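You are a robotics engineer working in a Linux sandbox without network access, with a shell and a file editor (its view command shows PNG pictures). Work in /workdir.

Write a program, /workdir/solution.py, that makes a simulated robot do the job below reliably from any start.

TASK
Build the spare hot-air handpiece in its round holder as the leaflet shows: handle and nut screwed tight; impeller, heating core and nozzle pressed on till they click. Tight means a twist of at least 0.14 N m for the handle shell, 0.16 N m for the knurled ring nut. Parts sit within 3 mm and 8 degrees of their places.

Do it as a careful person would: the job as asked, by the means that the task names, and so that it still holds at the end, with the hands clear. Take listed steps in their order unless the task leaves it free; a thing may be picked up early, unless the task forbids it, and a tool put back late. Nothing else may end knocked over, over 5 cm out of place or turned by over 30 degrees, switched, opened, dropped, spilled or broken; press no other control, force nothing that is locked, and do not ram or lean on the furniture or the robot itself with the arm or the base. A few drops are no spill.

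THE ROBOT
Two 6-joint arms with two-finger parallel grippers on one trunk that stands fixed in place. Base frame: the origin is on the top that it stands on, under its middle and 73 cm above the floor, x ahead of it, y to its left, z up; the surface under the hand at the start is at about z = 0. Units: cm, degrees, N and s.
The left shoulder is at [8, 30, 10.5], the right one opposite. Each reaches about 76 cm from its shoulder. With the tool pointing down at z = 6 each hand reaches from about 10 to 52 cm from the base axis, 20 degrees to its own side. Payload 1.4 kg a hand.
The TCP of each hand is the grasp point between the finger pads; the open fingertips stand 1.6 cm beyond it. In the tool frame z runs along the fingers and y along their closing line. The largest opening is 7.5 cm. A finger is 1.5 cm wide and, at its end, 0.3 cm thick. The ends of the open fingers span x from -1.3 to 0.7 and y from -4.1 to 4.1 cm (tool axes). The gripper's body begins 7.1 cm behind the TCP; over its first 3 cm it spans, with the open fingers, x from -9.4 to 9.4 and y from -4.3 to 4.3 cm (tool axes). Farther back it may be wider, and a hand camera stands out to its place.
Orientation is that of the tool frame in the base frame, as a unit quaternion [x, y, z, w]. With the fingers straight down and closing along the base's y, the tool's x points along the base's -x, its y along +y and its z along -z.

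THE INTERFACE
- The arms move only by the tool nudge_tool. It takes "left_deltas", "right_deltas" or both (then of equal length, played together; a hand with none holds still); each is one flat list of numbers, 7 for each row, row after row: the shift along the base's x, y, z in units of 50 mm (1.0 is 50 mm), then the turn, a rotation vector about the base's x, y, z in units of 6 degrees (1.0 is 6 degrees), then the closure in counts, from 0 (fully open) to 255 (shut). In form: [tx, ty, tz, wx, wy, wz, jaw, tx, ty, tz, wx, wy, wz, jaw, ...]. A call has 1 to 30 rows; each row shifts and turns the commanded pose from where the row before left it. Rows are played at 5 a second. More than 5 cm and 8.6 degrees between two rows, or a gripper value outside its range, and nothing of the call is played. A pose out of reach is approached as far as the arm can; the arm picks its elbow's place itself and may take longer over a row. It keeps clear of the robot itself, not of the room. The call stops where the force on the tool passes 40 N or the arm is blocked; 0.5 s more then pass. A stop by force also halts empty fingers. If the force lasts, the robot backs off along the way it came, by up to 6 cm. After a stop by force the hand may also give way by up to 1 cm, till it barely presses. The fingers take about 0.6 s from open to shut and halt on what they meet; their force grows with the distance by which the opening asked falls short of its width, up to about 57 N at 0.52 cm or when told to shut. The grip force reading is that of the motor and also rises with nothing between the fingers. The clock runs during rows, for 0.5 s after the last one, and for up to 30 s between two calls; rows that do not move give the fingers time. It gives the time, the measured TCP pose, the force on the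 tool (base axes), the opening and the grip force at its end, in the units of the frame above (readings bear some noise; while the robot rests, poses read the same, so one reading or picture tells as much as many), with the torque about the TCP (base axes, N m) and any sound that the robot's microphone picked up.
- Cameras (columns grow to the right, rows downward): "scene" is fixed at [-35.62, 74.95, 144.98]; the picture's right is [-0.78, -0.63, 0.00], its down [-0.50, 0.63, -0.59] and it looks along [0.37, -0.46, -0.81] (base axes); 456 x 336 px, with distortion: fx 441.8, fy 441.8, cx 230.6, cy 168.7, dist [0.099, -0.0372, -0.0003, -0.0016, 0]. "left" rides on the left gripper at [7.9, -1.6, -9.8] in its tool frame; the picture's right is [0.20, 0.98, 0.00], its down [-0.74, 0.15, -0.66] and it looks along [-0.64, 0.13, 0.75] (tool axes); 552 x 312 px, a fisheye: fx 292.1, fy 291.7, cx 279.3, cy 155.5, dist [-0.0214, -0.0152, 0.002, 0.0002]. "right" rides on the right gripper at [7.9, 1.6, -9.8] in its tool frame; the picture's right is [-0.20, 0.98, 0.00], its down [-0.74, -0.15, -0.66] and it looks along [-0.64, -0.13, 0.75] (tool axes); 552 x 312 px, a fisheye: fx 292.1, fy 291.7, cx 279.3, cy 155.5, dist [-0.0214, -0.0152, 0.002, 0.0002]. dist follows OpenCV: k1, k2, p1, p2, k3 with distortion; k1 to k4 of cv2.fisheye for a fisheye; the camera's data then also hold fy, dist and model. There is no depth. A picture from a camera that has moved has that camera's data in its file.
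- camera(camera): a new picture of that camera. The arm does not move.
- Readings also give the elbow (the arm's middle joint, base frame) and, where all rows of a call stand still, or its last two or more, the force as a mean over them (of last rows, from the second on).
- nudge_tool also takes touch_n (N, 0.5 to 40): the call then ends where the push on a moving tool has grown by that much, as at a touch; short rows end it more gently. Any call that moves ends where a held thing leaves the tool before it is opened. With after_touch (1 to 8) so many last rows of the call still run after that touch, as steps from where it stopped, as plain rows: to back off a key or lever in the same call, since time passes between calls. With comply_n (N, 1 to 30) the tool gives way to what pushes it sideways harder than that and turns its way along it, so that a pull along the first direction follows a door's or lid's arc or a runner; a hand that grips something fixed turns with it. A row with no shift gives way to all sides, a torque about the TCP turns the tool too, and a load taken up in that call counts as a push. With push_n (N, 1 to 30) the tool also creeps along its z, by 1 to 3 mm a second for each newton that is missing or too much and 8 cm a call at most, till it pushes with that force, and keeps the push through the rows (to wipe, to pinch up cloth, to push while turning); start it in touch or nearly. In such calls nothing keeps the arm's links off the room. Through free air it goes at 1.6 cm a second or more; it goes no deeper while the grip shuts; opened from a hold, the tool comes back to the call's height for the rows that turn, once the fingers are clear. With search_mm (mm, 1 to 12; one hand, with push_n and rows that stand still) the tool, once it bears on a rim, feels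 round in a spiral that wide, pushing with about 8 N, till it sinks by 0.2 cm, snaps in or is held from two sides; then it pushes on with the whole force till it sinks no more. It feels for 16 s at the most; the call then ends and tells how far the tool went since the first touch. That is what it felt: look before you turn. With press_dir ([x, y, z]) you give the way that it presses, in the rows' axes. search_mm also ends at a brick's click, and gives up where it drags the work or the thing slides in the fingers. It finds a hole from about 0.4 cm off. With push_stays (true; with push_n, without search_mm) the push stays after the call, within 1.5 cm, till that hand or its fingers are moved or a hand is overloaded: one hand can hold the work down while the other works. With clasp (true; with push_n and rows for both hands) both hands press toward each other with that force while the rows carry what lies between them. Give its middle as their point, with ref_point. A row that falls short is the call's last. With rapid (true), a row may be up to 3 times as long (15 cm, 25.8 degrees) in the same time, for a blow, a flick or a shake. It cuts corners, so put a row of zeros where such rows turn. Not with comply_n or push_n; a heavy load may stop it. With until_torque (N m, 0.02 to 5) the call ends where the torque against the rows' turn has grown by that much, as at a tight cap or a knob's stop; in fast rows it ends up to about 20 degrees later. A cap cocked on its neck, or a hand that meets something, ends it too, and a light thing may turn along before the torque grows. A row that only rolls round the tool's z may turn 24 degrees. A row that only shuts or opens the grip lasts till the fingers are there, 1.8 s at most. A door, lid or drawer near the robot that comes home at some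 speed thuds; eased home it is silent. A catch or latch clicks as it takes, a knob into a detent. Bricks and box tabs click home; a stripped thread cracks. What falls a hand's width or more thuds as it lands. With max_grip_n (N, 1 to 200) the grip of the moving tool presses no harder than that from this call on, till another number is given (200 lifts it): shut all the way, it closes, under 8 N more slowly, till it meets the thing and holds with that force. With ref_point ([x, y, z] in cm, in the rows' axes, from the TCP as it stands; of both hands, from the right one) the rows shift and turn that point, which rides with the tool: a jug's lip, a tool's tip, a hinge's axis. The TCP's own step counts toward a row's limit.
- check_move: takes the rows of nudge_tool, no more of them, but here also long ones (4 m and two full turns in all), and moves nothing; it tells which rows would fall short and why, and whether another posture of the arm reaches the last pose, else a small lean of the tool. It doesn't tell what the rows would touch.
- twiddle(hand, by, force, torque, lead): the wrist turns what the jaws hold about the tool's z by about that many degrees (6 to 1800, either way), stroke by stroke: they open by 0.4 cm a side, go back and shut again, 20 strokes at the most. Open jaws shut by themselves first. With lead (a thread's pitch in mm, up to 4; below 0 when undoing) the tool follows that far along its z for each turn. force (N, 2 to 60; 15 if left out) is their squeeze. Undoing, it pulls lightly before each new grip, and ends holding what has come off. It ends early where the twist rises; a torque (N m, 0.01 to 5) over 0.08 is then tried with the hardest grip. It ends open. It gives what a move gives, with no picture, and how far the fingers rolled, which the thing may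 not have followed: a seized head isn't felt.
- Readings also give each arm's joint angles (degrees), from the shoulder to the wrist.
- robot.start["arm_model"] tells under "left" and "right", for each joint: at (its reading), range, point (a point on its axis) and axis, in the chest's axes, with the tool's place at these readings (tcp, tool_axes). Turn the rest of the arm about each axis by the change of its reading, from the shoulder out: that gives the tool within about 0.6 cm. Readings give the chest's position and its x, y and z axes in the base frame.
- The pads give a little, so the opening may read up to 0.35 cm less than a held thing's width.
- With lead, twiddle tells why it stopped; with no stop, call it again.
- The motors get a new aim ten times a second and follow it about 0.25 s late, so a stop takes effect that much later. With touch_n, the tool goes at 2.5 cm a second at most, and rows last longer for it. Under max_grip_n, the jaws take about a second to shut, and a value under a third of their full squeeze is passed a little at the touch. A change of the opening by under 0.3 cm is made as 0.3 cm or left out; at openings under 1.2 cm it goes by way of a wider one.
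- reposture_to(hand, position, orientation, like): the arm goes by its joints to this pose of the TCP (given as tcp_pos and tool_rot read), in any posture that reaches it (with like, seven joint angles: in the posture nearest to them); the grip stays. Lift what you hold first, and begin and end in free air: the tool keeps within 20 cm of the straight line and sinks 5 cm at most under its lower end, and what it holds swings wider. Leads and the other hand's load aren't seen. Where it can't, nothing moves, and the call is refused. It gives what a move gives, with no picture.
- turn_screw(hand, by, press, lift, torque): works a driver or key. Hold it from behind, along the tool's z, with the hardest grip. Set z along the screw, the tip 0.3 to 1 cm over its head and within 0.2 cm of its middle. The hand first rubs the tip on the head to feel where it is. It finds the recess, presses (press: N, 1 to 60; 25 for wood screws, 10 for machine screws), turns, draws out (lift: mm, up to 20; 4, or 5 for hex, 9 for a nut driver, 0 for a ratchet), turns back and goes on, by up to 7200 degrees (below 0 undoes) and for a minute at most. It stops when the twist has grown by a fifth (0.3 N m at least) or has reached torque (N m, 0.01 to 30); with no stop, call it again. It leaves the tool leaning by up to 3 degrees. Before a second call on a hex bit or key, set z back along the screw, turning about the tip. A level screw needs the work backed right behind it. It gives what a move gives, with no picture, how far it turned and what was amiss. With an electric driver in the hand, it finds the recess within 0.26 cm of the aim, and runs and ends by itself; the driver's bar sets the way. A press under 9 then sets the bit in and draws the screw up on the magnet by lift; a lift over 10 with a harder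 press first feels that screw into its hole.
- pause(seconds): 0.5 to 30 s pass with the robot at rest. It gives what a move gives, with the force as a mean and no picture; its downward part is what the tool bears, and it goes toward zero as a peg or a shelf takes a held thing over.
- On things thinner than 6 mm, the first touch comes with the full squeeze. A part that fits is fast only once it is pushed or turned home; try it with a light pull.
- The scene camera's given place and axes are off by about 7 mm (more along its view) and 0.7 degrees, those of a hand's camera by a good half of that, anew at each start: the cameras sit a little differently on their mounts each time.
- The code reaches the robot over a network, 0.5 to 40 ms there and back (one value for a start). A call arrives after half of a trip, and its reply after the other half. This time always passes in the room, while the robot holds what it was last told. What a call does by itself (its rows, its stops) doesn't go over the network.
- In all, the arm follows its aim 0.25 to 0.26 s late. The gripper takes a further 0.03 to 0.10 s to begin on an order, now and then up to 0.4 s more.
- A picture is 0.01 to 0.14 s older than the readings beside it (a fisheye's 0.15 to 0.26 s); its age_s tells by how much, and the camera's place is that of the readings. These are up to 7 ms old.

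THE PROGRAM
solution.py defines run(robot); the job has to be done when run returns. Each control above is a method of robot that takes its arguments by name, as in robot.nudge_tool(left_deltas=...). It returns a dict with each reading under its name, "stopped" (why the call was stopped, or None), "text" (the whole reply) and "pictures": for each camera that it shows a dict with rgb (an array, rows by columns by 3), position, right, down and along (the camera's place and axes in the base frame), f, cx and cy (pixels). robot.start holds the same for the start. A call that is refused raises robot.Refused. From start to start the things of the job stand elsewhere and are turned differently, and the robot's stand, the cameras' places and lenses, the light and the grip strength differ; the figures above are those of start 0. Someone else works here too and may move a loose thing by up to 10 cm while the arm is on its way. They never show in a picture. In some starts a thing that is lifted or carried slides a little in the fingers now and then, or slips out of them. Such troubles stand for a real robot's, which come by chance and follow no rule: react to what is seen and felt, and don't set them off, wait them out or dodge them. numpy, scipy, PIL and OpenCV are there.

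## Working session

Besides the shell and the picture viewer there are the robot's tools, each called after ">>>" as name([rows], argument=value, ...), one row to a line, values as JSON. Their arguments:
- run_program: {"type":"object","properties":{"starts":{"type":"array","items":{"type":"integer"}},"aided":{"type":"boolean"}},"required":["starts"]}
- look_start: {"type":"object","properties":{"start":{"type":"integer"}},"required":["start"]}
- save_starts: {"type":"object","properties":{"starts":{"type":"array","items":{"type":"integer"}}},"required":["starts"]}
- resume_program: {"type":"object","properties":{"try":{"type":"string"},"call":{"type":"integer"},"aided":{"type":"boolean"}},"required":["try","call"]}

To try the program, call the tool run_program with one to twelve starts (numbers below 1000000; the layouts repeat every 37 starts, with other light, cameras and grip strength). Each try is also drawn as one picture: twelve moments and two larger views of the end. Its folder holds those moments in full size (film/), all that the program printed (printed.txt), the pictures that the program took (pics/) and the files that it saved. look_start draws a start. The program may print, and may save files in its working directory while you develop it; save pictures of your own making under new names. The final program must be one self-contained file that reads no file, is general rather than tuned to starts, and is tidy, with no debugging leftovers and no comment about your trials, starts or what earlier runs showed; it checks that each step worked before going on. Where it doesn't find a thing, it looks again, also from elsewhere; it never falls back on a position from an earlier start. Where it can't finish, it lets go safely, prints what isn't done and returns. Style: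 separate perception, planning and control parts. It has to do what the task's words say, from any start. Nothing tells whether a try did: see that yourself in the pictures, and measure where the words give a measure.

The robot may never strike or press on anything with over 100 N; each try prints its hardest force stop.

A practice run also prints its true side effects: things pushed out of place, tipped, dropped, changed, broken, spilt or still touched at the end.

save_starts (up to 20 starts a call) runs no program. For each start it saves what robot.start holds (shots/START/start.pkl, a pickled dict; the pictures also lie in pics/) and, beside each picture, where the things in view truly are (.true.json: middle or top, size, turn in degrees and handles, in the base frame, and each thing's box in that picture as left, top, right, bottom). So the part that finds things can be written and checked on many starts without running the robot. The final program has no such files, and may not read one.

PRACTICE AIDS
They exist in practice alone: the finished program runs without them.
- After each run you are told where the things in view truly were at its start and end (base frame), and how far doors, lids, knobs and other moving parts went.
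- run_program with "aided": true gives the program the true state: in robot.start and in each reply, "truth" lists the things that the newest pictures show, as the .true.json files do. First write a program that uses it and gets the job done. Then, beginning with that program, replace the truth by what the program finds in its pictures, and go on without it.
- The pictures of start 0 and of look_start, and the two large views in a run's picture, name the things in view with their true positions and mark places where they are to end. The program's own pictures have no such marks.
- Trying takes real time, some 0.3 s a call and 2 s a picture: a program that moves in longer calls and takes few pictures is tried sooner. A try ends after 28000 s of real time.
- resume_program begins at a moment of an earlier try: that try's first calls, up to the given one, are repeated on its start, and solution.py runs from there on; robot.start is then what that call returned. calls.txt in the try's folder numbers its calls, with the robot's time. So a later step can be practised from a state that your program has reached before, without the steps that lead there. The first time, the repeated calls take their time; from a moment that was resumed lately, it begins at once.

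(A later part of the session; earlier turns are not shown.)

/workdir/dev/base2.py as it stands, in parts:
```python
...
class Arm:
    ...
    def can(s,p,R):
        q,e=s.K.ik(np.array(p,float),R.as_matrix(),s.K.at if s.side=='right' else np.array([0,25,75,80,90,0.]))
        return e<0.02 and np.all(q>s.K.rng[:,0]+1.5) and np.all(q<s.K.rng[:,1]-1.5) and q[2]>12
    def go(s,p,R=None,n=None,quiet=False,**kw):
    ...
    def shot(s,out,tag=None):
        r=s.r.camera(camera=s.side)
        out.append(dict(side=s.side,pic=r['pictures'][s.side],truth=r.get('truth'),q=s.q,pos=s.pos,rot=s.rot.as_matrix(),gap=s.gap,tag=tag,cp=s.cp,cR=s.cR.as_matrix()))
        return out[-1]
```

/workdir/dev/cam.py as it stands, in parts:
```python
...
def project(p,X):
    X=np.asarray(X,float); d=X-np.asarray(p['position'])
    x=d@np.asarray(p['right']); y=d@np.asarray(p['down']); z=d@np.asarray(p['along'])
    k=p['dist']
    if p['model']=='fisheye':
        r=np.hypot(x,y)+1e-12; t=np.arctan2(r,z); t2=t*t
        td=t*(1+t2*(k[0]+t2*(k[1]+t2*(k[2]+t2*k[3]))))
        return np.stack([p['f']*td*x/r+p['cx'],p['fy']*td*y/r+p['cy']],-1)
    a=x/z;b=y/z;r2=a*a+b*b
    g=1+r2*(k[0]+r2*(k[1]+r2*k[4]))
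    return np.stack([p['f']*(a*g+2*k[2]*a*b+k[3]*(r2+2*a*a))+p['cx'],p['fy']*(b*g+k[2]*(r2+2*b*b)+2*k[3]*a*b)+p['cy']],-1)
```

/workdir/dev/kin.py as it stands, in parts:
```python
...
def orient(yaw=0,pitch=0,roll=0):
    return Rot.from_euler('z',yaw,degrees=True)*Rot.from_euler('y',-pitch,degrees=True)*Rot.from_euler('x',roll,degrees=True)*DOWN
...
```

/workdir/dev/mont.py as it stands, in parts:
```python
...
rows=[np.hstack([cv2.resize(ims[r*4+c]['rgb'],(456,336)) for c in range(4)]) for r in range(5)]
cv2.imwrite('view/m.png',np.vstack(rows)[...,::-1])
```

>>> run_program(starts=[1], aided=true)

```text
start 1: the program ran to its end; ended at 177 s after 182 calls; force stops 0; side effects: none; picture: runs/006_start1/film.png
truly, at the start (base frame, cm): blower drum middle [22.8, -4.5, 2.0], turned -167.0 degrees; blower motor middle [20.3, 18.9, 2.6], turned 133.0 degrees; yellow damper ring middle [35.9, 35.8, 1.4], turned -161.0 degrees; blue grip sleeve middle [39.1, 26.5, 2.5], turned 19.0 degrees; red trim ring middle [46.1, 10.6, 0.6], turned -169.0 degrees; mica sleeve middle [28.7, 11.5, 2.5], turned 84.0 degrees; steel barrel middle [34.4, -15.0, 3.7], turned -25.0 degrees; orange insulating ring middle [34.9, -7.2, 0.4], turned -152.0 degrees; perforated heat guard middle [12.8, -12.2, 1.6], turned 102.0 degrees; white impeller middle [40.9, -7.0, 0.7], turned -80.0 degrees; handle shell middle [20.6, 8.2, 2.3], turned -29.0 degrees; ceramic heating core middle [40.9, 13.0, 0.9], turned 89.0 degrees; knurled ring nut middle [42.1, -16.1, 1.4], turned 54.0 degrees; brass nozzle middle [20.9, -18.0, 1.1], turned 23.0 degrees; scrap tray middle [26.5, -36.5, 0.9], turned -90.0 degrees; leaflet middle [49.4, -47.0, 13.3], turned -90.0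 degrees
truly, at the end (base frame, cm): blower drum middle [22.8, -4.5, 2.0], turned -167.0 degrees; blower motor middle [20.3, 18.9, 2.6], turned 133.0 degrees; yellow damper ring middle [35.9, 35.8, 1.4], turned -161.0 degrees; blue grip sleeve middle [39.1, 26.5, 2.5], turned 19.0 degrees; red trim ring middle [46.1, 10.6, 0.6], turned -169.0 degrees; mica sleeve middle [28.7, 11.5, 2.5], turned 84.0 degrees; steel barrel middle [34.4, -15.0, 3.7], turned -25.0 degrees; orange insulating ring middle [34.9, -7.2, 0.4], turned -152.0 degrees; perforated heat guard middle [12.8, -12.2, 1.6], turned 102.0 degrees; white impeller middle [40.9, -7.0, 0.7], turned -80.0 degrees; handle shell middle [20.6, 8.2, 2.3], turned -29.0 degrees; ceramic heating core middle [40.9, 13.0, 0.9], turned 89.0 degrees; knurled ring nut middle [42.1, -16.1, 1.4], turned 54.0 degrees; brass nozzle middle [20.9, -18.0, 1.1], turned 23.0 degrees; scrap tray middle [26.5, -36.5, 0.9], turned -90.0 degrees; leaflet middle [49.4, -47.0, 13.3], turned -90.0 degrees
39.65 29.86 11.79] -> [39.83 29.86 11.61] rot err [ 0.   -0.46  0.12] None [ 0.8 -0.4  0. ] [ 0.1 25.6 75.4 80.  89.8  0.1]
left go [39.65 29.76 11.79] -> [39.82 29.82 11.61] rot err [ 0.   -0.46  0.  ] None [0.  0.5 0.1] [ 0.2 25.6 75.4 80.  89.8  0.1]
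left go [39.65 29.66 11.79] -> [39.8  29.76 11.61] rot err [ 0.   -0.46  0.12] None [0.6 0.6 0.3] [ 0.3 25.6 75.4 80.  89.8  0.2]
left go [39.65 29.56 11.79] -> [39.75 29.65 11.6 ] rot err [ 0.   -0.57  0.12] None [-2.2  1.1 -2. ] [ 0.5 25.5 75.5 80.  89.8  0.4]
left go [39.65 29.46 11.79] -> [39.77 29.66 11.61] rot err [ 0.   -0.46  0.12] None [ 0.1  0.3 -0.2] [ 0.5 25.5 75.5 80.  89.8  0.4]
left go [39.65 29.46 11.89] -> [39.76 29.64 11.62] rot err [ 0.   -0.46  0.12] None [0.5 0.4 0.2] [ 0.5 25.5 75.5 80.  89.8  0.4]
left go [39.65 29.46 11.99] -> [39.78 29.56 11.76] rot err [ 0.   -0.34  0.12] None [0.6 0.7 0.3] [ 0.6 25.4 75.2 80.2 89.8  0.5]
left go [39.65 29.46 12.09] -> [39.87 29.53 11.91] rot err [ 0.   -0.11  0.11] None [ 3.2  0.5 -0.2] [ 0.6 25.4 74.8 80.3 89.8  0.6]
left go [39.65 29.46 12.19] -> [39.77 29.54 11.95] rot err [ 0.   -0.34  0.12] None [ 0.   0.2 -0.5] [ 0.6 25.5 74.7 80.7 89.8  0.5]
left go [39.65 29.46 12.29] -> [39.76 29.52 12.04] rot err [ 0.   -0.46  0.12] None [-2.6 -0.1 -0.7] [ 0.6 25.5 74.5 80.9 89.8  0.5]
left go [39.65 29.46 12.39] -> [39.88 29.63 12.37] rot err [-0.   -0.   -0.11] None [2.5 0.6 0.6] [ 0.5 25.4 73.8 81.3 89.8  0.5]
left go [39.65 29.46 12.29] -> [39.88 29.54 12.33] rot err [ 0.   -0.11  0.11] None [ 0.2 -0.5  0.5] [ 0.6 25.5 73.8 81.3 89.8  0.5]
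left go [39.65 29.46 12.19] -> [39.85 29.53 12.19] rot err [ 0.   -0.11  0.11] None [ 0.7 -0.7  0.8] [ 0.6 25.5 74.1 81.  89.8  0.6]
left go [39.65 29.46 12.09] -> [39.87 29.5  12.1 ] rot err [ 0.   -0.23  0.12] None [-2.2  0.3  0.4] [ 0.7 25.5 74.3 80.9 89.8  0.6]
left go [39.65 29.46 11.99] -> [39.84 29.54 12.12] rot err [ 0.   -0.23  0.12] None [ 0.5 -0.6  0.2] [ 0.6 25.5 74.3 80.9 89.8  0.5]
left go [39.65 29.46 11.89] -> [39.8  29.6  11.81] rot err [ 0.   -0.34  0.  ] None [0.7 0.2 2.2] [ 0.5 25.5 75.  80.3 89.8  0.5]
left go [39.65 29.46 11.79] -> [39.8  29.49 11.82] rot err [ 0.   -0.34  0.  ] None [ 0.5  0.9 -0.8] [ 0.7 25.5 75.  80.3 89.8  0.7]
left go [39.65 29.46 11.69] -> [39.78 29.54 11.69] rot err [ 0.   -0.46  0.  ] None [ 0.9 -0.4  0.8] [ 0.6 25.5 75.3 80.1 89.8  0.6]
left go [39.65 29.46 11.59] -> [39.76 29.56 11.52] rot err [ 0.   -0.46  0.  ] None [ 0.9  0.5 -0.2] [ 0.6 25.5 75.7 79.7 89.8  0.6]
```

```bash
cd /workdir; d=$(ls -d runs/* | tail -1); echo $d; cut -c1-190 $d/printed.txt | sed -n '1,12p;50,100p'
```

```text
runs/006_start1
left go [33. 30. 16.] -> [33.14 29.7  15.65] rot err [ 0.21 -0.48  0.25] None [1.7 0.4 0.3] [ 0.5  1.1 95.4 74.  89.8  0.3]
left go [33.35 20.53 16.35] -> [33.34 20.49 16.28] rot err [ 0.09 -0.22  0.01] None [-0.1  0.9  0.2] [ 18.1 -17.9 114.6  55.5 102.   68.8]
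left go [26.59  9.79 12.23] -> [26.56  9.97 12.27] rot err [ 0.3  -0.26 -0.46] None [ 0.   1.8 -0.5] [ 50.1  13.4  90.8  77.1  96.3 -14.4]
left go [33.54  8.43 19.98] -> [33.55  8.21 19.53] rot err [-0.39 -0.61 -0.01] None [-1.6  1.  -2.1] [ 45.2   2.4  88.8  61.2 100.7 -14.7]
left go [35.15  8.61 13.08] -> [35.26  8.7  13.18] rot err [-0.27  0.32  0.19] None [1.3 0.2 0.5] [33.4  9.4 93.1 57.1 90.4 23.5]
left go [30.69 26.13 19.47] -> [30.58 25.88 19.12] rot err [ 0.25 -0.43  0.22] None [-0.5 -0.1 -1.8] [ 7.1 -1.  89.5 84.2 92.4 23. ]
left go [33.07  6.83 15.13] -> [32.98  7.25 14.94] rot err [-0.37 -0.16 -0.67] None [-1.1  1.8 -0.9] [ 36.9   3.5  96.7  54.6  78.  -20.1]
left go [27.39  0.26 15.6 ] -> [27.69  0.39 15.54] rot err [-0.17  0.06  0.14] None [ 1.1  0.6 -0.4] [41.8  7.9 93.5 58.6 74.8 50.6]
left go [28.9   1.95 12.73] -> [28.98  1.91 12.73] rot err [-0.24 -0.38 -0.76] None [ 0.6 -0.9  0.7] [ 49.8  14.8  86.6  63.7  81.7 -24.3]
left go [24.39 27.97 14.92] -> [24.86 27.53 14.94] rot err [ 0.13 -0.02 -0.17] None [ 1.6 -0.7  0.4] [ 20.9  -9.8 109.   83.4  94.5 -45.1]
left go [29.69 28.41 16.  ] -> [29.63 28.26 15.79] rot err [-0.07 -0.62 -0.08] None [-1.   0.1 -2.2] [ 17.9 -10.4 107.6  75.   97.  -55.3]
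left go [40.88 11.1  18.06] -> [41.14 11.2  17.78] rot err [-0.23  0.65 -0.21] None [-3.4  2.6 -2.7] [ 32.9  27.   58.7  81.7  92.7 -35.5]
right go [ 39.68 -29.67  12.29] -> [ 39.57 -29.72  12.47] rot err [ 0.12 -0.    0.11] None [-2.6 -0.1 -1.4] [ 0.3 25.6 73.5 82.3 89.8  0.4]
left go [39.95 29.66 11.79] -> [40.25 29.64 11.62] rot err [ 0.   -0.11  0.  ] None [-1.   0.1  0.2] [ 0.4 26.3 74.1 80.1 89.8  0.5]
left go [40.05 29.66 11.79] -> [40.27 29.67 11.63] rot err [-0.   -0.   -0.11] None [-0.8  0.4 -0.6] [ 0.4 26.3 74.1 80.1 89.8  0.5]
left go [40.15 29.66 11.79] -> [40.29 29.59 11.79] rot err [ 0.    0.11 -0.  ] None [-2.4 -0.1 -1. ] [ 0.5 26.3 73.7 80.3 89.8  0.5]
left go [40.25 29.66 11.79] -> [40.44 29.57 11.79] rot err [0.   0.11 0.11] None [-4.1 -0.2 -1.4] [ 0.6 26.6 73.4 80.4 89.8  0.5]
left go [40.35 29.66 11.79] -> [40.57 29.64 11.74] rot err [ 0.    0.11 -0.  ] None [-1.5 -0.7 -0.8] [ 0.5 26.9 73.  80.5 89.8  0.5]
left go [40.45 29.66 11.79] -> [40.61 29.67 11.79] rot err [-0.    0.11 -0.11] None [-1.6 -1.3  0.1] [ 0.4 27.  72.7 80.6 89.8  0.5]
left go [40.35 29.66 11.79] -> [40.61 29.61 11.81] rot err [ 0.    0.11 -0.  ] None [2.9 0.1 0.9] [ 0.5 27.  72.8 80.5 89.8  0.5]
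left go [40.25 29.66 11.79] -> [40.35 29.57 11.59] rot err [ 0.   -0.46  0.  ] None [-0.3  0.4 -0.7] [ 0.6 27.  73.3 80.6 89.8  0.5]
left go [40.15 29.66 11.79] -> [40.33 29.66 11.57] rot err [-0.   -0.46 -0.11] None [ 1.9 -0.3  0.3] [ 0.4 26.9 73.5 80.5 89.8  0.5]
left go [40.05 29.66 11.79] -> [40.27 29.56 11.64] rot err [ 0.   -0.34  0.12] None [ 3.5 -0.2  1.5] [ 0.6 26.6 73.8 80.4 89.8  0.5]
left go [39.95 29.66 11.79] -> [40.22 29.65 11.66] rot err [-0.   -0.46 -0.11] None [ 1.1 -0.1 -0.2] [ 0.4 26.5 73.9 80.5 89.8  0.5]
left go [39.85 29.66 11.79] -> [40.06 29.61 11.71] rot err [ 0.   -0.34  0.  ] None [ 2.  -0.3  1.6] [ 0.5 26.1 74.4 80.3 89.8  0.5]
left go [39.75 29.66 11.79] -> [39.95 29.7  11.71] rot err [-0.   -0.46 -0.11] None [ 1.2 -0.1  1.1] [ 0.4 26.  74.5 80.4 89.8  0.5]
left go [39.65 29.66 11.79] -> [39.82 29.58 11.7 ] rot err [-0.   -0.57  0.  ] None [-1.   0.1 -0.7] [ 0.6 25.7 75.  80.3 89.8  0.5]
left go [39.65 29.76 11.79] -> [39.79 29.73 11.71] rot err [-0.   -0.57 -0.11] None [-0.8 -0.5 -0.5] [ 0.3 25.6 75.  80.3 89.8  0.4]
left go [39.65 29.86 11.79] -> [39.81 29.77 11.7 ] rot err [-0.   -0.57 -0.11] None [-0.8  0.6  0. ] [ 0.3 25.7 75.  80.3 89.8  0.3]
left go [39.65 29.96 11.79] -> [39.84 29.92 11.73] rot err [-0.   -0.46 -0.11] None [2.6 0.1 1.1] [ 0.  25.6 75.  80.2 89.8  0.1]
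left go [39.65 30.06 11.79] -> [39.83 29.91 11.72] rot err [-0.   -0.46 -0.11] None [ 1.  -0.9 -0.3] [ 0.  25.6 75.  80.3 89.8  0.1]
left go [39.65 30.16 11.79] -> [39.79 30.02 11.78] rot err [-0.   -0.46 -0.11] None [ 0.9 -0.5  0.4] [-0.1 25.6 75.  80.3 89.8  0. ]
left go [39.65 30.26 11.79] -> [39.8  30.07 11.75] rot err [-0.   -0.46 -0.11] None [1.2 0.6 0.7] [-0.2 25.6 75.  80.3 89.8 -0.1]
left go [39.65 30.16 11.79] -> [39.87 30.06 11.7 ] rot err [-0.   -0.34 -0.11] None [0.3 0.3 0.4] [-0.2 25.6 75.1 80.1 89.8 -0.1]
left go [39.65 30.06 11.79] -> [39.86 29.98 11.71] rot err [ 0.   -0.34  0.  ] None [2.2 0.9 0.9] [ 0.  25.6 75.1 80.1 89.8  0. ]
left go [39.65 29.96 11.79] -> [39.87 29.98 11.71] rot err [ 0.   -0.34  0.  ] None [ 1.1 -0.6  0.9] [ 0.  25.6 75.1 80.1 89.8  0. ]
left go [39.65 29.86 11.79] -> [39.83 29.86 11.61] rot err [ 0.   -0.46  0.12] None [ 0.8 -0.4  0. ] [ 0.1 25.6 75.4 80.  89.8  0.1]
left go [39.65 29.76 11.79] -> [39.82 29.82 11.61] rot err [ 0.   -0.46  0.  ] None [0.  0.5 0.1] [ 0.2 25.6 75.4 80.  89.8  0.1]
left go [39.65 29.66 11.79] -> [39.8  29.76 11.61] rot err [ 0.   -0.46  0.12] None [0.6 0.6 0.3] [ 0.3 25.6 75.4 80.  89.8  0.2]
left go [39.65 29.56 11.79] -> [39.75 29.65 11.6 ] rot err [ 0.   -0.57  0.12] None [-2.2  1.1 -2. ] [ 0.5 25.5 75.5 80.  89.8  0.4]
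left go [39.65 29.46 11.79] -> [39.77 29.66 11.61] rot err [ 0.   -0.46  0.12] None [ 0.1  0.3 -0.2] [ 0.5 25.5 75.5 80.  89.8  0.4]
left go [39.65 29.46 11.89] -> [39.76 29.64 11.62] rot err [ 0.   -0.46  0.12] None [0.5 0.4 0.2] [ 0.5 25.5 75.5 80.  89.8  0.4]
left go [39.65 29.46 11.99] -> [39.78 29.56 11.76] rot err [ 0.   -0.34  0.12] None [0.6 0.7 0.3] [ 0.6 25.4 75.2 80.2 89.8  0.5]
left go [39.65 29.46 12.09] -> [39.87 29.53 11.91] rot err [ 0.   -0.11  0.11] None [ 3.2  0.5 -0.2] [ 0.6 25.4 74.8 80.3 89.8  0.6]
left go [39.65 29.46 12.19] -> [39.77 29.54 11.95] rot err [ 0.   -0.34  0.12] None [ 0.   0.2 -0.5] [ 0.6 25.5 74.7 80.7 89.8  0.5]
left go [39.65 29.46 12.29] -> [39.76 29.52 12.04] rot err [ 0.   -0.46  0.12] None [-2.6 -0.1 -0.7] [ 0.6 25.5 74.5 80.9 89.8  0.5]
left go [39.65 29.46 12.39] -> [39.88 29.63 12.37] rot err [-0.   -0.   -0.11] None [2.5 0.6 0.6] [ 0.5 25.4 73.8 81.3 89.8  0.5]
left go [39.65 29.46 12.29] -> [39.88 29.54 12.33] rot err [ 0.   -0.11  0.11] None [ 0.2 -0.5  0.5] [ 0.6 25.5 73.8 81.3 89.8  0.5]
left go [39.65 29.46 12.19] -> [39.85 29.53 12.19] rot err [ 0.   -0.11  0.11] None [ 0.7 -0.7  0.8] [ 0.6 25.5 74.1 81.  89.8  0.6]
left go [39.65 29.46 12.09] -> [39.87 29.5  12.1 ] rot err [ 0.   -0.23  0.12] None [-2.2  0.3  0.4] [ 0.7 25.5 74.3 80.9 89.8  0.6]
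left go [39.65 29.46 11.99] -> [39.84 29.54 12.12] rot err [ 0.   -0.23  0.12] None [ 0.5 -0.6  0.2] [ 0.6 25.5 74.3 80.9 89.8  0.5]
left go [39.65 29.46 11.89] -> [39.8  29.6  11.81] rot err [ 0.   -0.34  0.  ] None [0.7 0.2 2.2] [ 0.5 25.5 75.  80.3 89.8  0.5]
left go [39.65 29.46 11.79] -> [39.8  29.49 11.82] rot err [ 0.   -0.34  0.  ] None [ 0.5  0.9 -0.8] [ 0.7 25.5 75.  80.3 89.8  0.7]
left go [39.65 29.46 11.69] -> [39.78 29.54 11.69] rot err [ 0.   -0.46  0.  ] None [ 0.9 -0.4  0.8] [ 0.6 25.5 75.3 80.1 89.8  0.6]
left go [39.65 29.46 11.59] -> [39.76 29.56 11.52] rot err [ 0.   -0.46  0.  ] None [ 0.9  0.5 -0.2] [ 0.6 25.5 75.7 79.7 89.8  0.6]
```

```bash
cd /workdir; cat > dev/show.py <<'E'
import sys,pickle,cv2,numpy as np
def grid(ims,nc):
    h=max(i.shape[0] for i in ims); w=max(i.shape[1] for i in ims)
    ims=[np.pad(i,((0,h-i.shape[0]),(0,w-i.shape[1]),(0,0))) for i in ims]
    while len(ims)%nc: ims.append(np.zeros_like(ims[0]))
    return np.vstack([np.hstack(ims[i:i+nc]) for i in range(0,len(ims),nc)])
if __name__=='__main__':
    D=pickle.load(open(sys.argv[1],'rb')); idx=eval(sys.argv[2]); nc=int(sys.argv[3]); sc=float(sys.argv[4]) if len(sys.argv)>4 else 1
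    ims=[]
    for i in idx:
        im=cv2.resize(D[i]['pic']['rgb'][::-1,::-1,::-1],None,fx=sc,fy=sc,interpolation=cv2.INTER_CUBIC).copy()
        cv2.putText(im,f"{i} {D[i].get('tag') or ''}",(3,14),0,0.5,(0,255,255),1); ims.append(im)
    cv2.imwrite('view/m.png',grid(ims,nc))
E
python3 dev/show.py runs/006_start1/d.pkl "[1,2,3,6,7,8,9,10,25,26,27,28,29,30,31]" 3; python3 -c "
import pickle
D=pickle.load(open('runs/006_start1/d.pkl','rb'))
for t in D[2]['truth']: print(t)"
```

```text
{'name': 'blower drum', 'centre': [22.8, -4.5, 2.0], 'size': [5.3, 7.3, 4.0], 'yaw': -167.0, 'tilt': 0, 'foot_top_z': [0.0, 4.0]}
{'name': 'blower motor', 'centre': [20.3, 18.9, 2.6], 'size': [2.4, 2.4, 5.2], 'yaw': 133.0, 'tilt': 0, 'foot_top_z': [0.0, 5.2]}
{'name': 'yellow damper ring', 'centre': [35.9, 35.8, 1.4], 'size': [4.1, 4.1, 2.8], 'yaw': -161.0, 'tilt': 0, 'foot_top_z': [0.0, 2.8]}
{'name': 'blue grip sleeve', 'centre': [39.1, 26.5, 2.5], 'size': [4.2, 4.2, 5.0], 'yaw': 19.0, 'tilt': 0, 'foot_top_z': [0.0, 5.0]}
{'name': 'red trim ring', 'centre': [46.1, 10.6, 0.6], 'size': [4.3, 4.3, 1.2], 'yaw': -169.0, 'tilt': 0, 'foot_top_z': [0.0, 1.2]}
{'name': 'mica sleeve', 'centre': [28.7, 11.5, 2.5], 'size': [2.0, 2.0, 5.0], 'yaw': 84.0, 'tilt': 0, 'foot_top_z': [0.0, 5.0]}
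{'name': 'steel barrel', 'centre': [34.4, -15.0, 3.7], 'size': [3.1, 3.1, 7.4], 'yaw': -25.0, 'tilt': 0, 'foot_top_z': [0.0, 7.4]}
{'name': 'orange insulating ring', 'centre': [34.9, -7.2, 0.4], 'size': [3.1, 3.1, 0.8], 'yaw': -152.0, 'tilt': 0, 'foot_top_z': [0.0, 0.8]}
{'name': 'perforated heat guard', 'centre': [12.8, -12.2, 1.6], 'size': [3.3, 3.3, 3.2], 'yaw': 102.0, 'tilt': 0, 'foot_top_z': [0.0, 3.2]}
{'name': 'white impeller', 'centre': [40.9, -7.0, 0.7], 'size': [3.8, 3.8, 1.4], 'yaw': -80.0, 'tilt': 0, 'foot_top_z': [0.0, 1.4]}
{'name': 'handle shell', 'centre': [20.6, 8.2, 2.3], 'size': [5.6, 5.6, 13.1], 'yaw': -29.0, 'tilt': 98, 'foot_top_z': [-1.3, 6.0]}
{'name': 'ceramic heating core', 'centre': [40.9, 13.0, 0.9], 'size': [2.0, 2.0, 6.4], 'yaw': 89.0, 'tilt': 94, 'foot_top_z': [-0.3, 2.1]}
{'name': 'knurled ring nut', 'centre': [42.1, -16.1, 1.4], 'size': [4.2, 4.2, 2.7], 'yaw': 54.0, 'tilt': 0, 'foot_top_z': [0.0, 2.7]}
{'name': 'brass nozzle', 'centre': [20.9, -18.0, 1.1], 'size': [3.1, 3.1, 3.7], 'yaw': 23.0, 'tilt': 115, 'foot_top_z': [-1.0, 3.3]}
{'name': 'scrap tray', 'centre': [26.5, -36.5, 0.9], 'size': [10.0, 8.0, 1.8], 'yaw': -90.0, 'tilt': 0, 'foot_top_z': [0.0, 1.8]}
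{'name': 'leaflet', 'centre': [49.4, -47.0, 13.3], 'size': [42.0, 19.3, 26.5], 'yaw': -90.0, 'tilt': 0, 'foot_top_z': [0.0, 26.5]}
```

View /workdir/view/m.png

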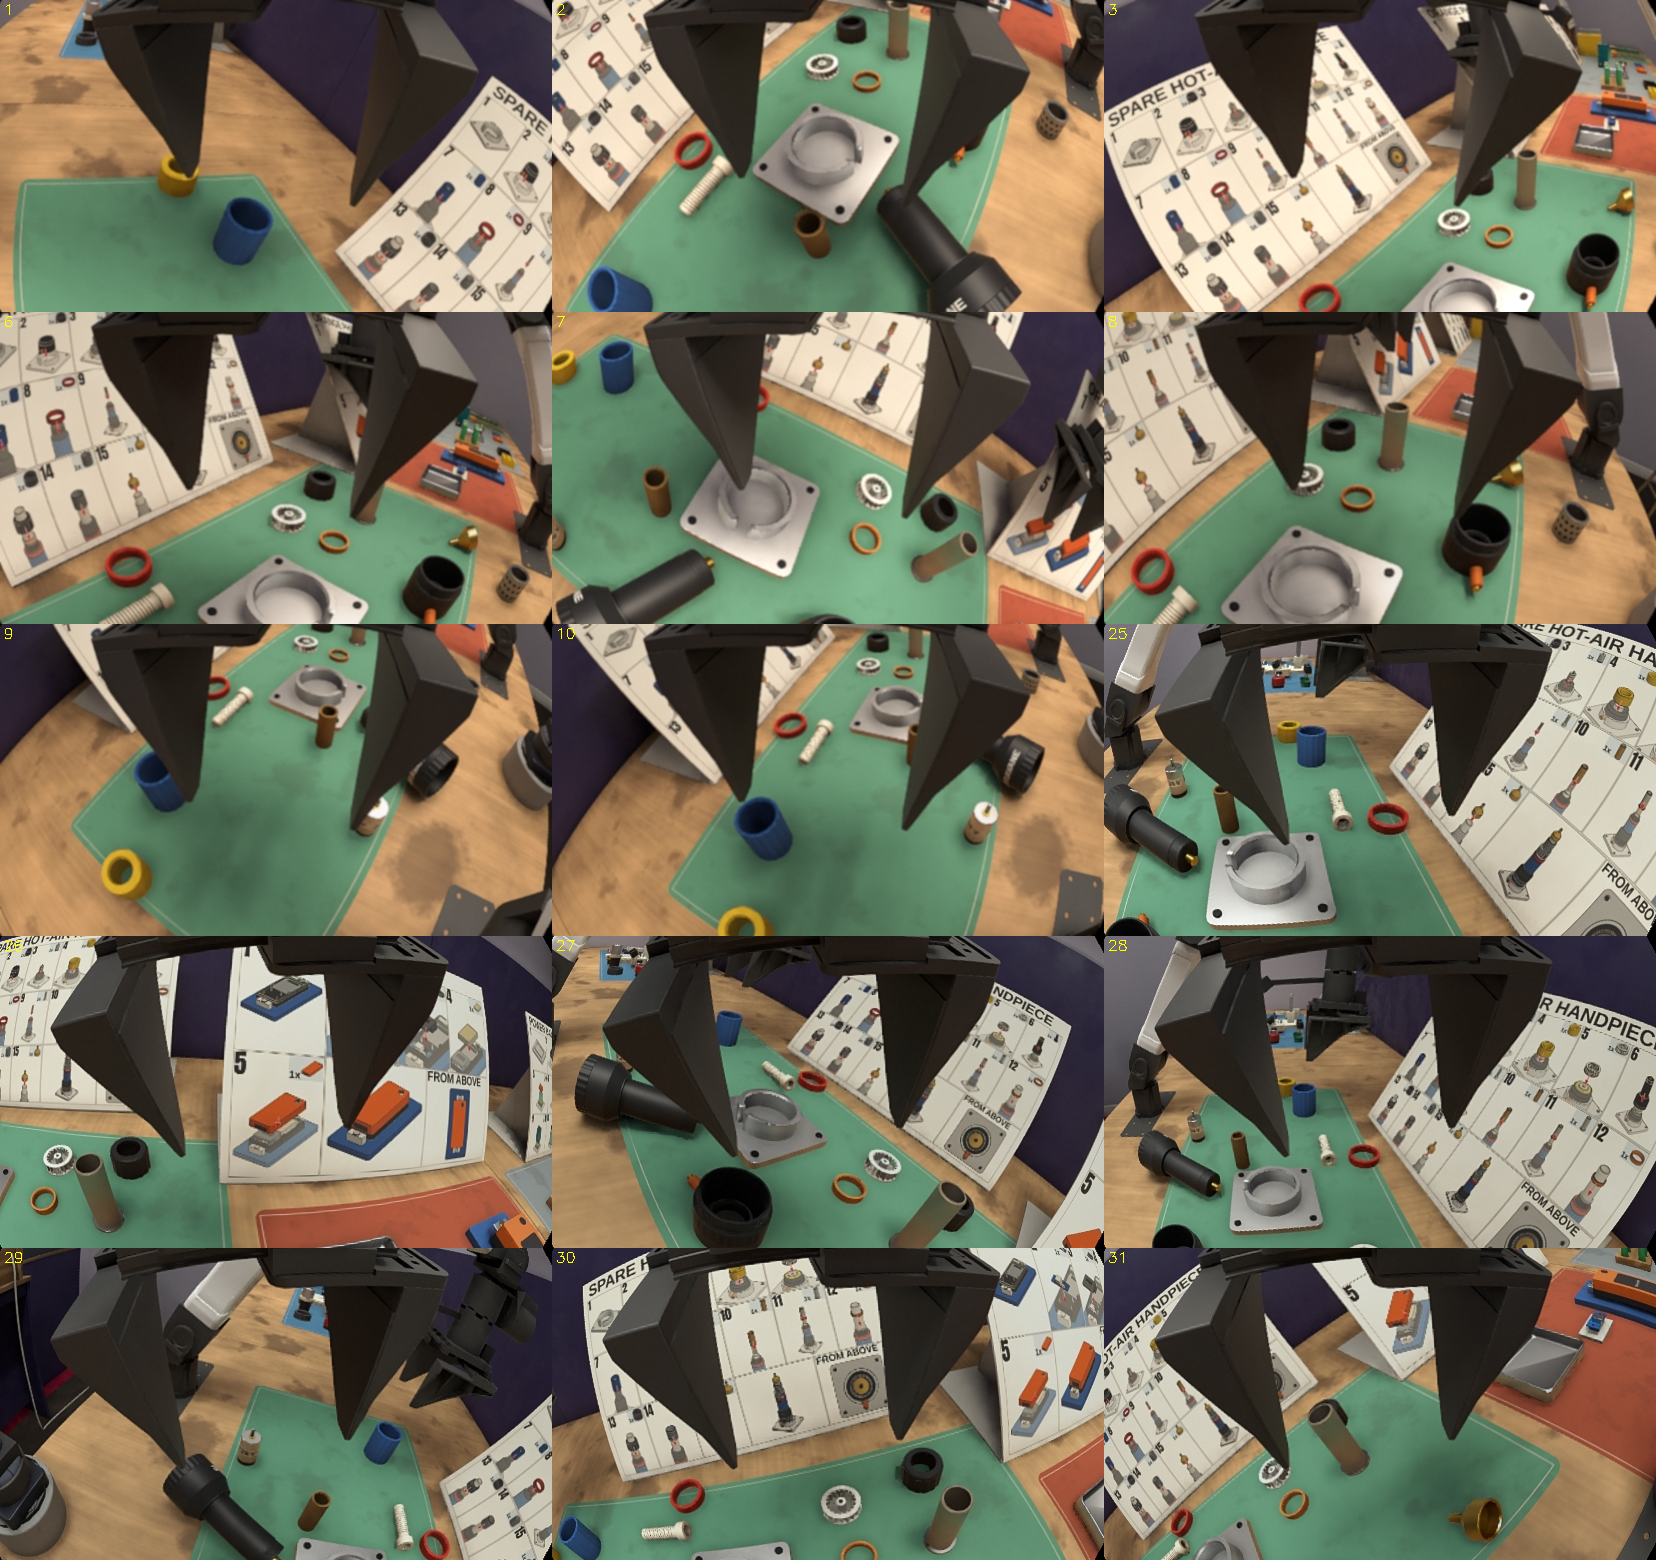

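```bash
cd /workdir; ls runs/006_start1/pics | head -8; cat > dev/e1.py <<'E'
def run(robot):
    S={'last':robot.start}
    L=Arm(robot,'left',S); R=Arm(robot,'right',S)
    out=[]
    T={t['name']:t for t in robot.start['truth']}
    T['holder']=dict(centre=[34.5,3.0,1],foot_top_z=[0,2],name='holder')
    for A,sg in ((L,1),(R,-1)):
        home=(A.cp.copy(),A.cR)
        A.go([33,30*sg,15],orient(0,10),quiet=True)
        for n,t in T.items():
            c=np.array(t['centre'])
            if n in('leaflet','scrap tray') or (c[1]*sg<0 and n!='holder'): continue
            az=np.degrees(np.arctan2(c[1]-30*sg,c[0]-6))
            for pitch,tw,back in ((-10,0,-0.5),(0,70,0),(0,-70,0),(30,0,1)):
                o=orient(az,pitch)*Rot.from_euler('z',tw,degrees=True)
                p=np.array([c[0],c[1],max(t['foot_top_z'][1]+2.6,4.5)])+o.apply([-back,0,0])
                if pitch==30: p[2]+=0.5
                up=np.array([p[0],p[1],11])
                if not A.can(p,o) or not A.can(up,o): continue
                A.go(up,o,quiet=True); A.go(p,o,quiet=True); robot.pause(seconds=0.5); A.shot(out,n); A.go(up,o,quiet=True)
        A.go([33,30*sg,15],orient(0,10),quiet=True)
        A.go(*home)
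    pickle.dump(out,open('d.pkl','wb'))
E
cat dev/kin.py dev/base2.py dev/e1.py > solution.py
```

```text
000_left.json
000_left.png
000_right.json
000_right.png
000_scene.json
000_scene.png
001_left.json
001_left.png
```

>>> run_program(starts=[38], aided=true)

```text
start 38: the program ran to its end; ended at 283 s after 261 calls; force stops 0; side effects: none; picture: runs/007_start38/film.png
truly, at the start (base frame, cm): blower drum middle [22.8, -4.5, 2.0], turned -167.0 degrees; blower motor middle [20.3, 18.9, 2.6], turned 133.0 degrees; yellow damper ring middle [35.9, 35.8, 1.4], turned -161.0 degrees; blue grip sleeve middle [39.1, 26.5, 2.5], turned 19.0 degrees; red trim ring middle [46.1, 10.6, 0.6], turned -169.0 degrees; mica sleeve middle [28.7, 11.5, 2.5], turned 84.0 degrees; steel barrel middle [34.4, -15.0, 3.7], turned -25.0 degrees; orange insulating ring middle [34.9, -7.2, 0.4], turned -152.0 degrees; perforated heat guard middle [12.8, -12.2, 1.6], turned 102.0 degrees; white impeller middle [40.9, -7.0, 0.7], turned -80.0 degrees; handle shell middle [20.6, 8.2, 2.3], turned -29.0 degrees; ceramic heating core middle [40.9, 13.0, 0.9], turned 89.0 degrees; knurled ring nut middle [42.1, -16.1, 1.4], turned 54.0 degrees; brass nozzle middle [20.9, -18.0, 1.1], turned 23.0 degrees; scrap tray middle [26.5, -36.5, 0.9], turned -90.0 degrees; leaflet middle [49.4, -47.0, 13.3], turned -90.0 degrees
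truly, at the end (base frame, cm): blower drum middle [22.8, -4.5, 2.0], turned -167.0 degrees; blower motor middle [20.3, 18.9, 2.6], turned 133.0 degrees; yellow damper ring middle [35.9, 35.8, 1.4], turned -161.0 degrees; blue grip sleeve middle [39.1, 26.5, 2.5], turned 19.0 degrees; red trim ring middle [46.1, 10.6, 0.6], turned -169.0 degrees; mica sleeve middle [28.7, 11.5, 2.5], turned 84.0 degrees; steel barrel middle [34.4, -15.0, 3.7], turned -26.0 degrees; orange insulating ring middle [34.9, -7.2, 0.4], turned -152.0 degrees; perforated heat guard middle [12.8, -12.2, 1.6], turned 102.0 degrees; white impeller middle [40.9, -7.0, 0.7], turned -80.0 degrees; handle shell middle [20.6, 8.2, 2.3], turned -29.0 degrees; ceramic heating core middle [40.9, 13.0, 0.9], turned 89.0 degrees; knurled ring nut middle [42.1, -16.1, 1.4], turned 54.0 degrees; brass nozzle middle [20.9, -18.0, 1.1], turned 23.0 degrees; scrap tray middle [26.5, -36.5, 0.9], turned -90.0 degrees; leaflet middle [49.4, -47.0, 13.3], turned -90.0 degrees
left go [39.82 29.66 11.78] -> [39.77 29.77 13.12] rot err [ 0.51  1.17 81.24] None [-2.6 -0.1 -2.3] [  7.3  16.3  84.3  79.   89.4 -74. ]
right go [ 39.68 -29.67  12.26] -> [ 37.56 -21.62  14.47] rot err [-19.97  -3.12  46.05] None [-3.1 -0.3 -2. ] [-0.7 12.4 90.8 72.7 69.7 46.4]
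```

```bash
cd /workdir; cat > dev/crops.py <<'E'
import sys; sys.path.insert(0,'dev')
from show import *; from cam import *
D=pickle.load(open('runs/007_start38/d.pkl','rb'))
T={t['name']:t for t in D[0]['truth']}; T['holder']=dict(centre=[34.5,3,1],size=[9,9,9])
ims=[]
for i,d in enumerate(D):
    t=T[d['tag']]; uv=project(d['pic'],t['centre']); dist=np.linalg.norm(np.array(t['centre'])-d['pic']['position'])
    h=max(t['size'])*292/dist*0.6+15
    M=np.array([[-h/150,0,uv[0]+h],[0,-h/150,uv[1]+h]])
    im=cv2.warpAffine(d['pic']['rgb'],M,(300,300),flags=cv2.INTER_CUBIC|cv2.WARP_INVERSE_MAP)[...,::-1]
    im=(255*(im/255.)**0.7).astype('u1').copy()
    cv2.putText(im,f"{i} {d['tag']}",(3,14),0,0.5,(0,255,255),1); ims.append(im)
print(len(ims))
cv2.imwrite('view/a.png',grid(ims[:30],6)); cv2.imwrite('view/b.png',grid(ims[30:],6))
E
python3 dev/crops.py
```

```text
51
```

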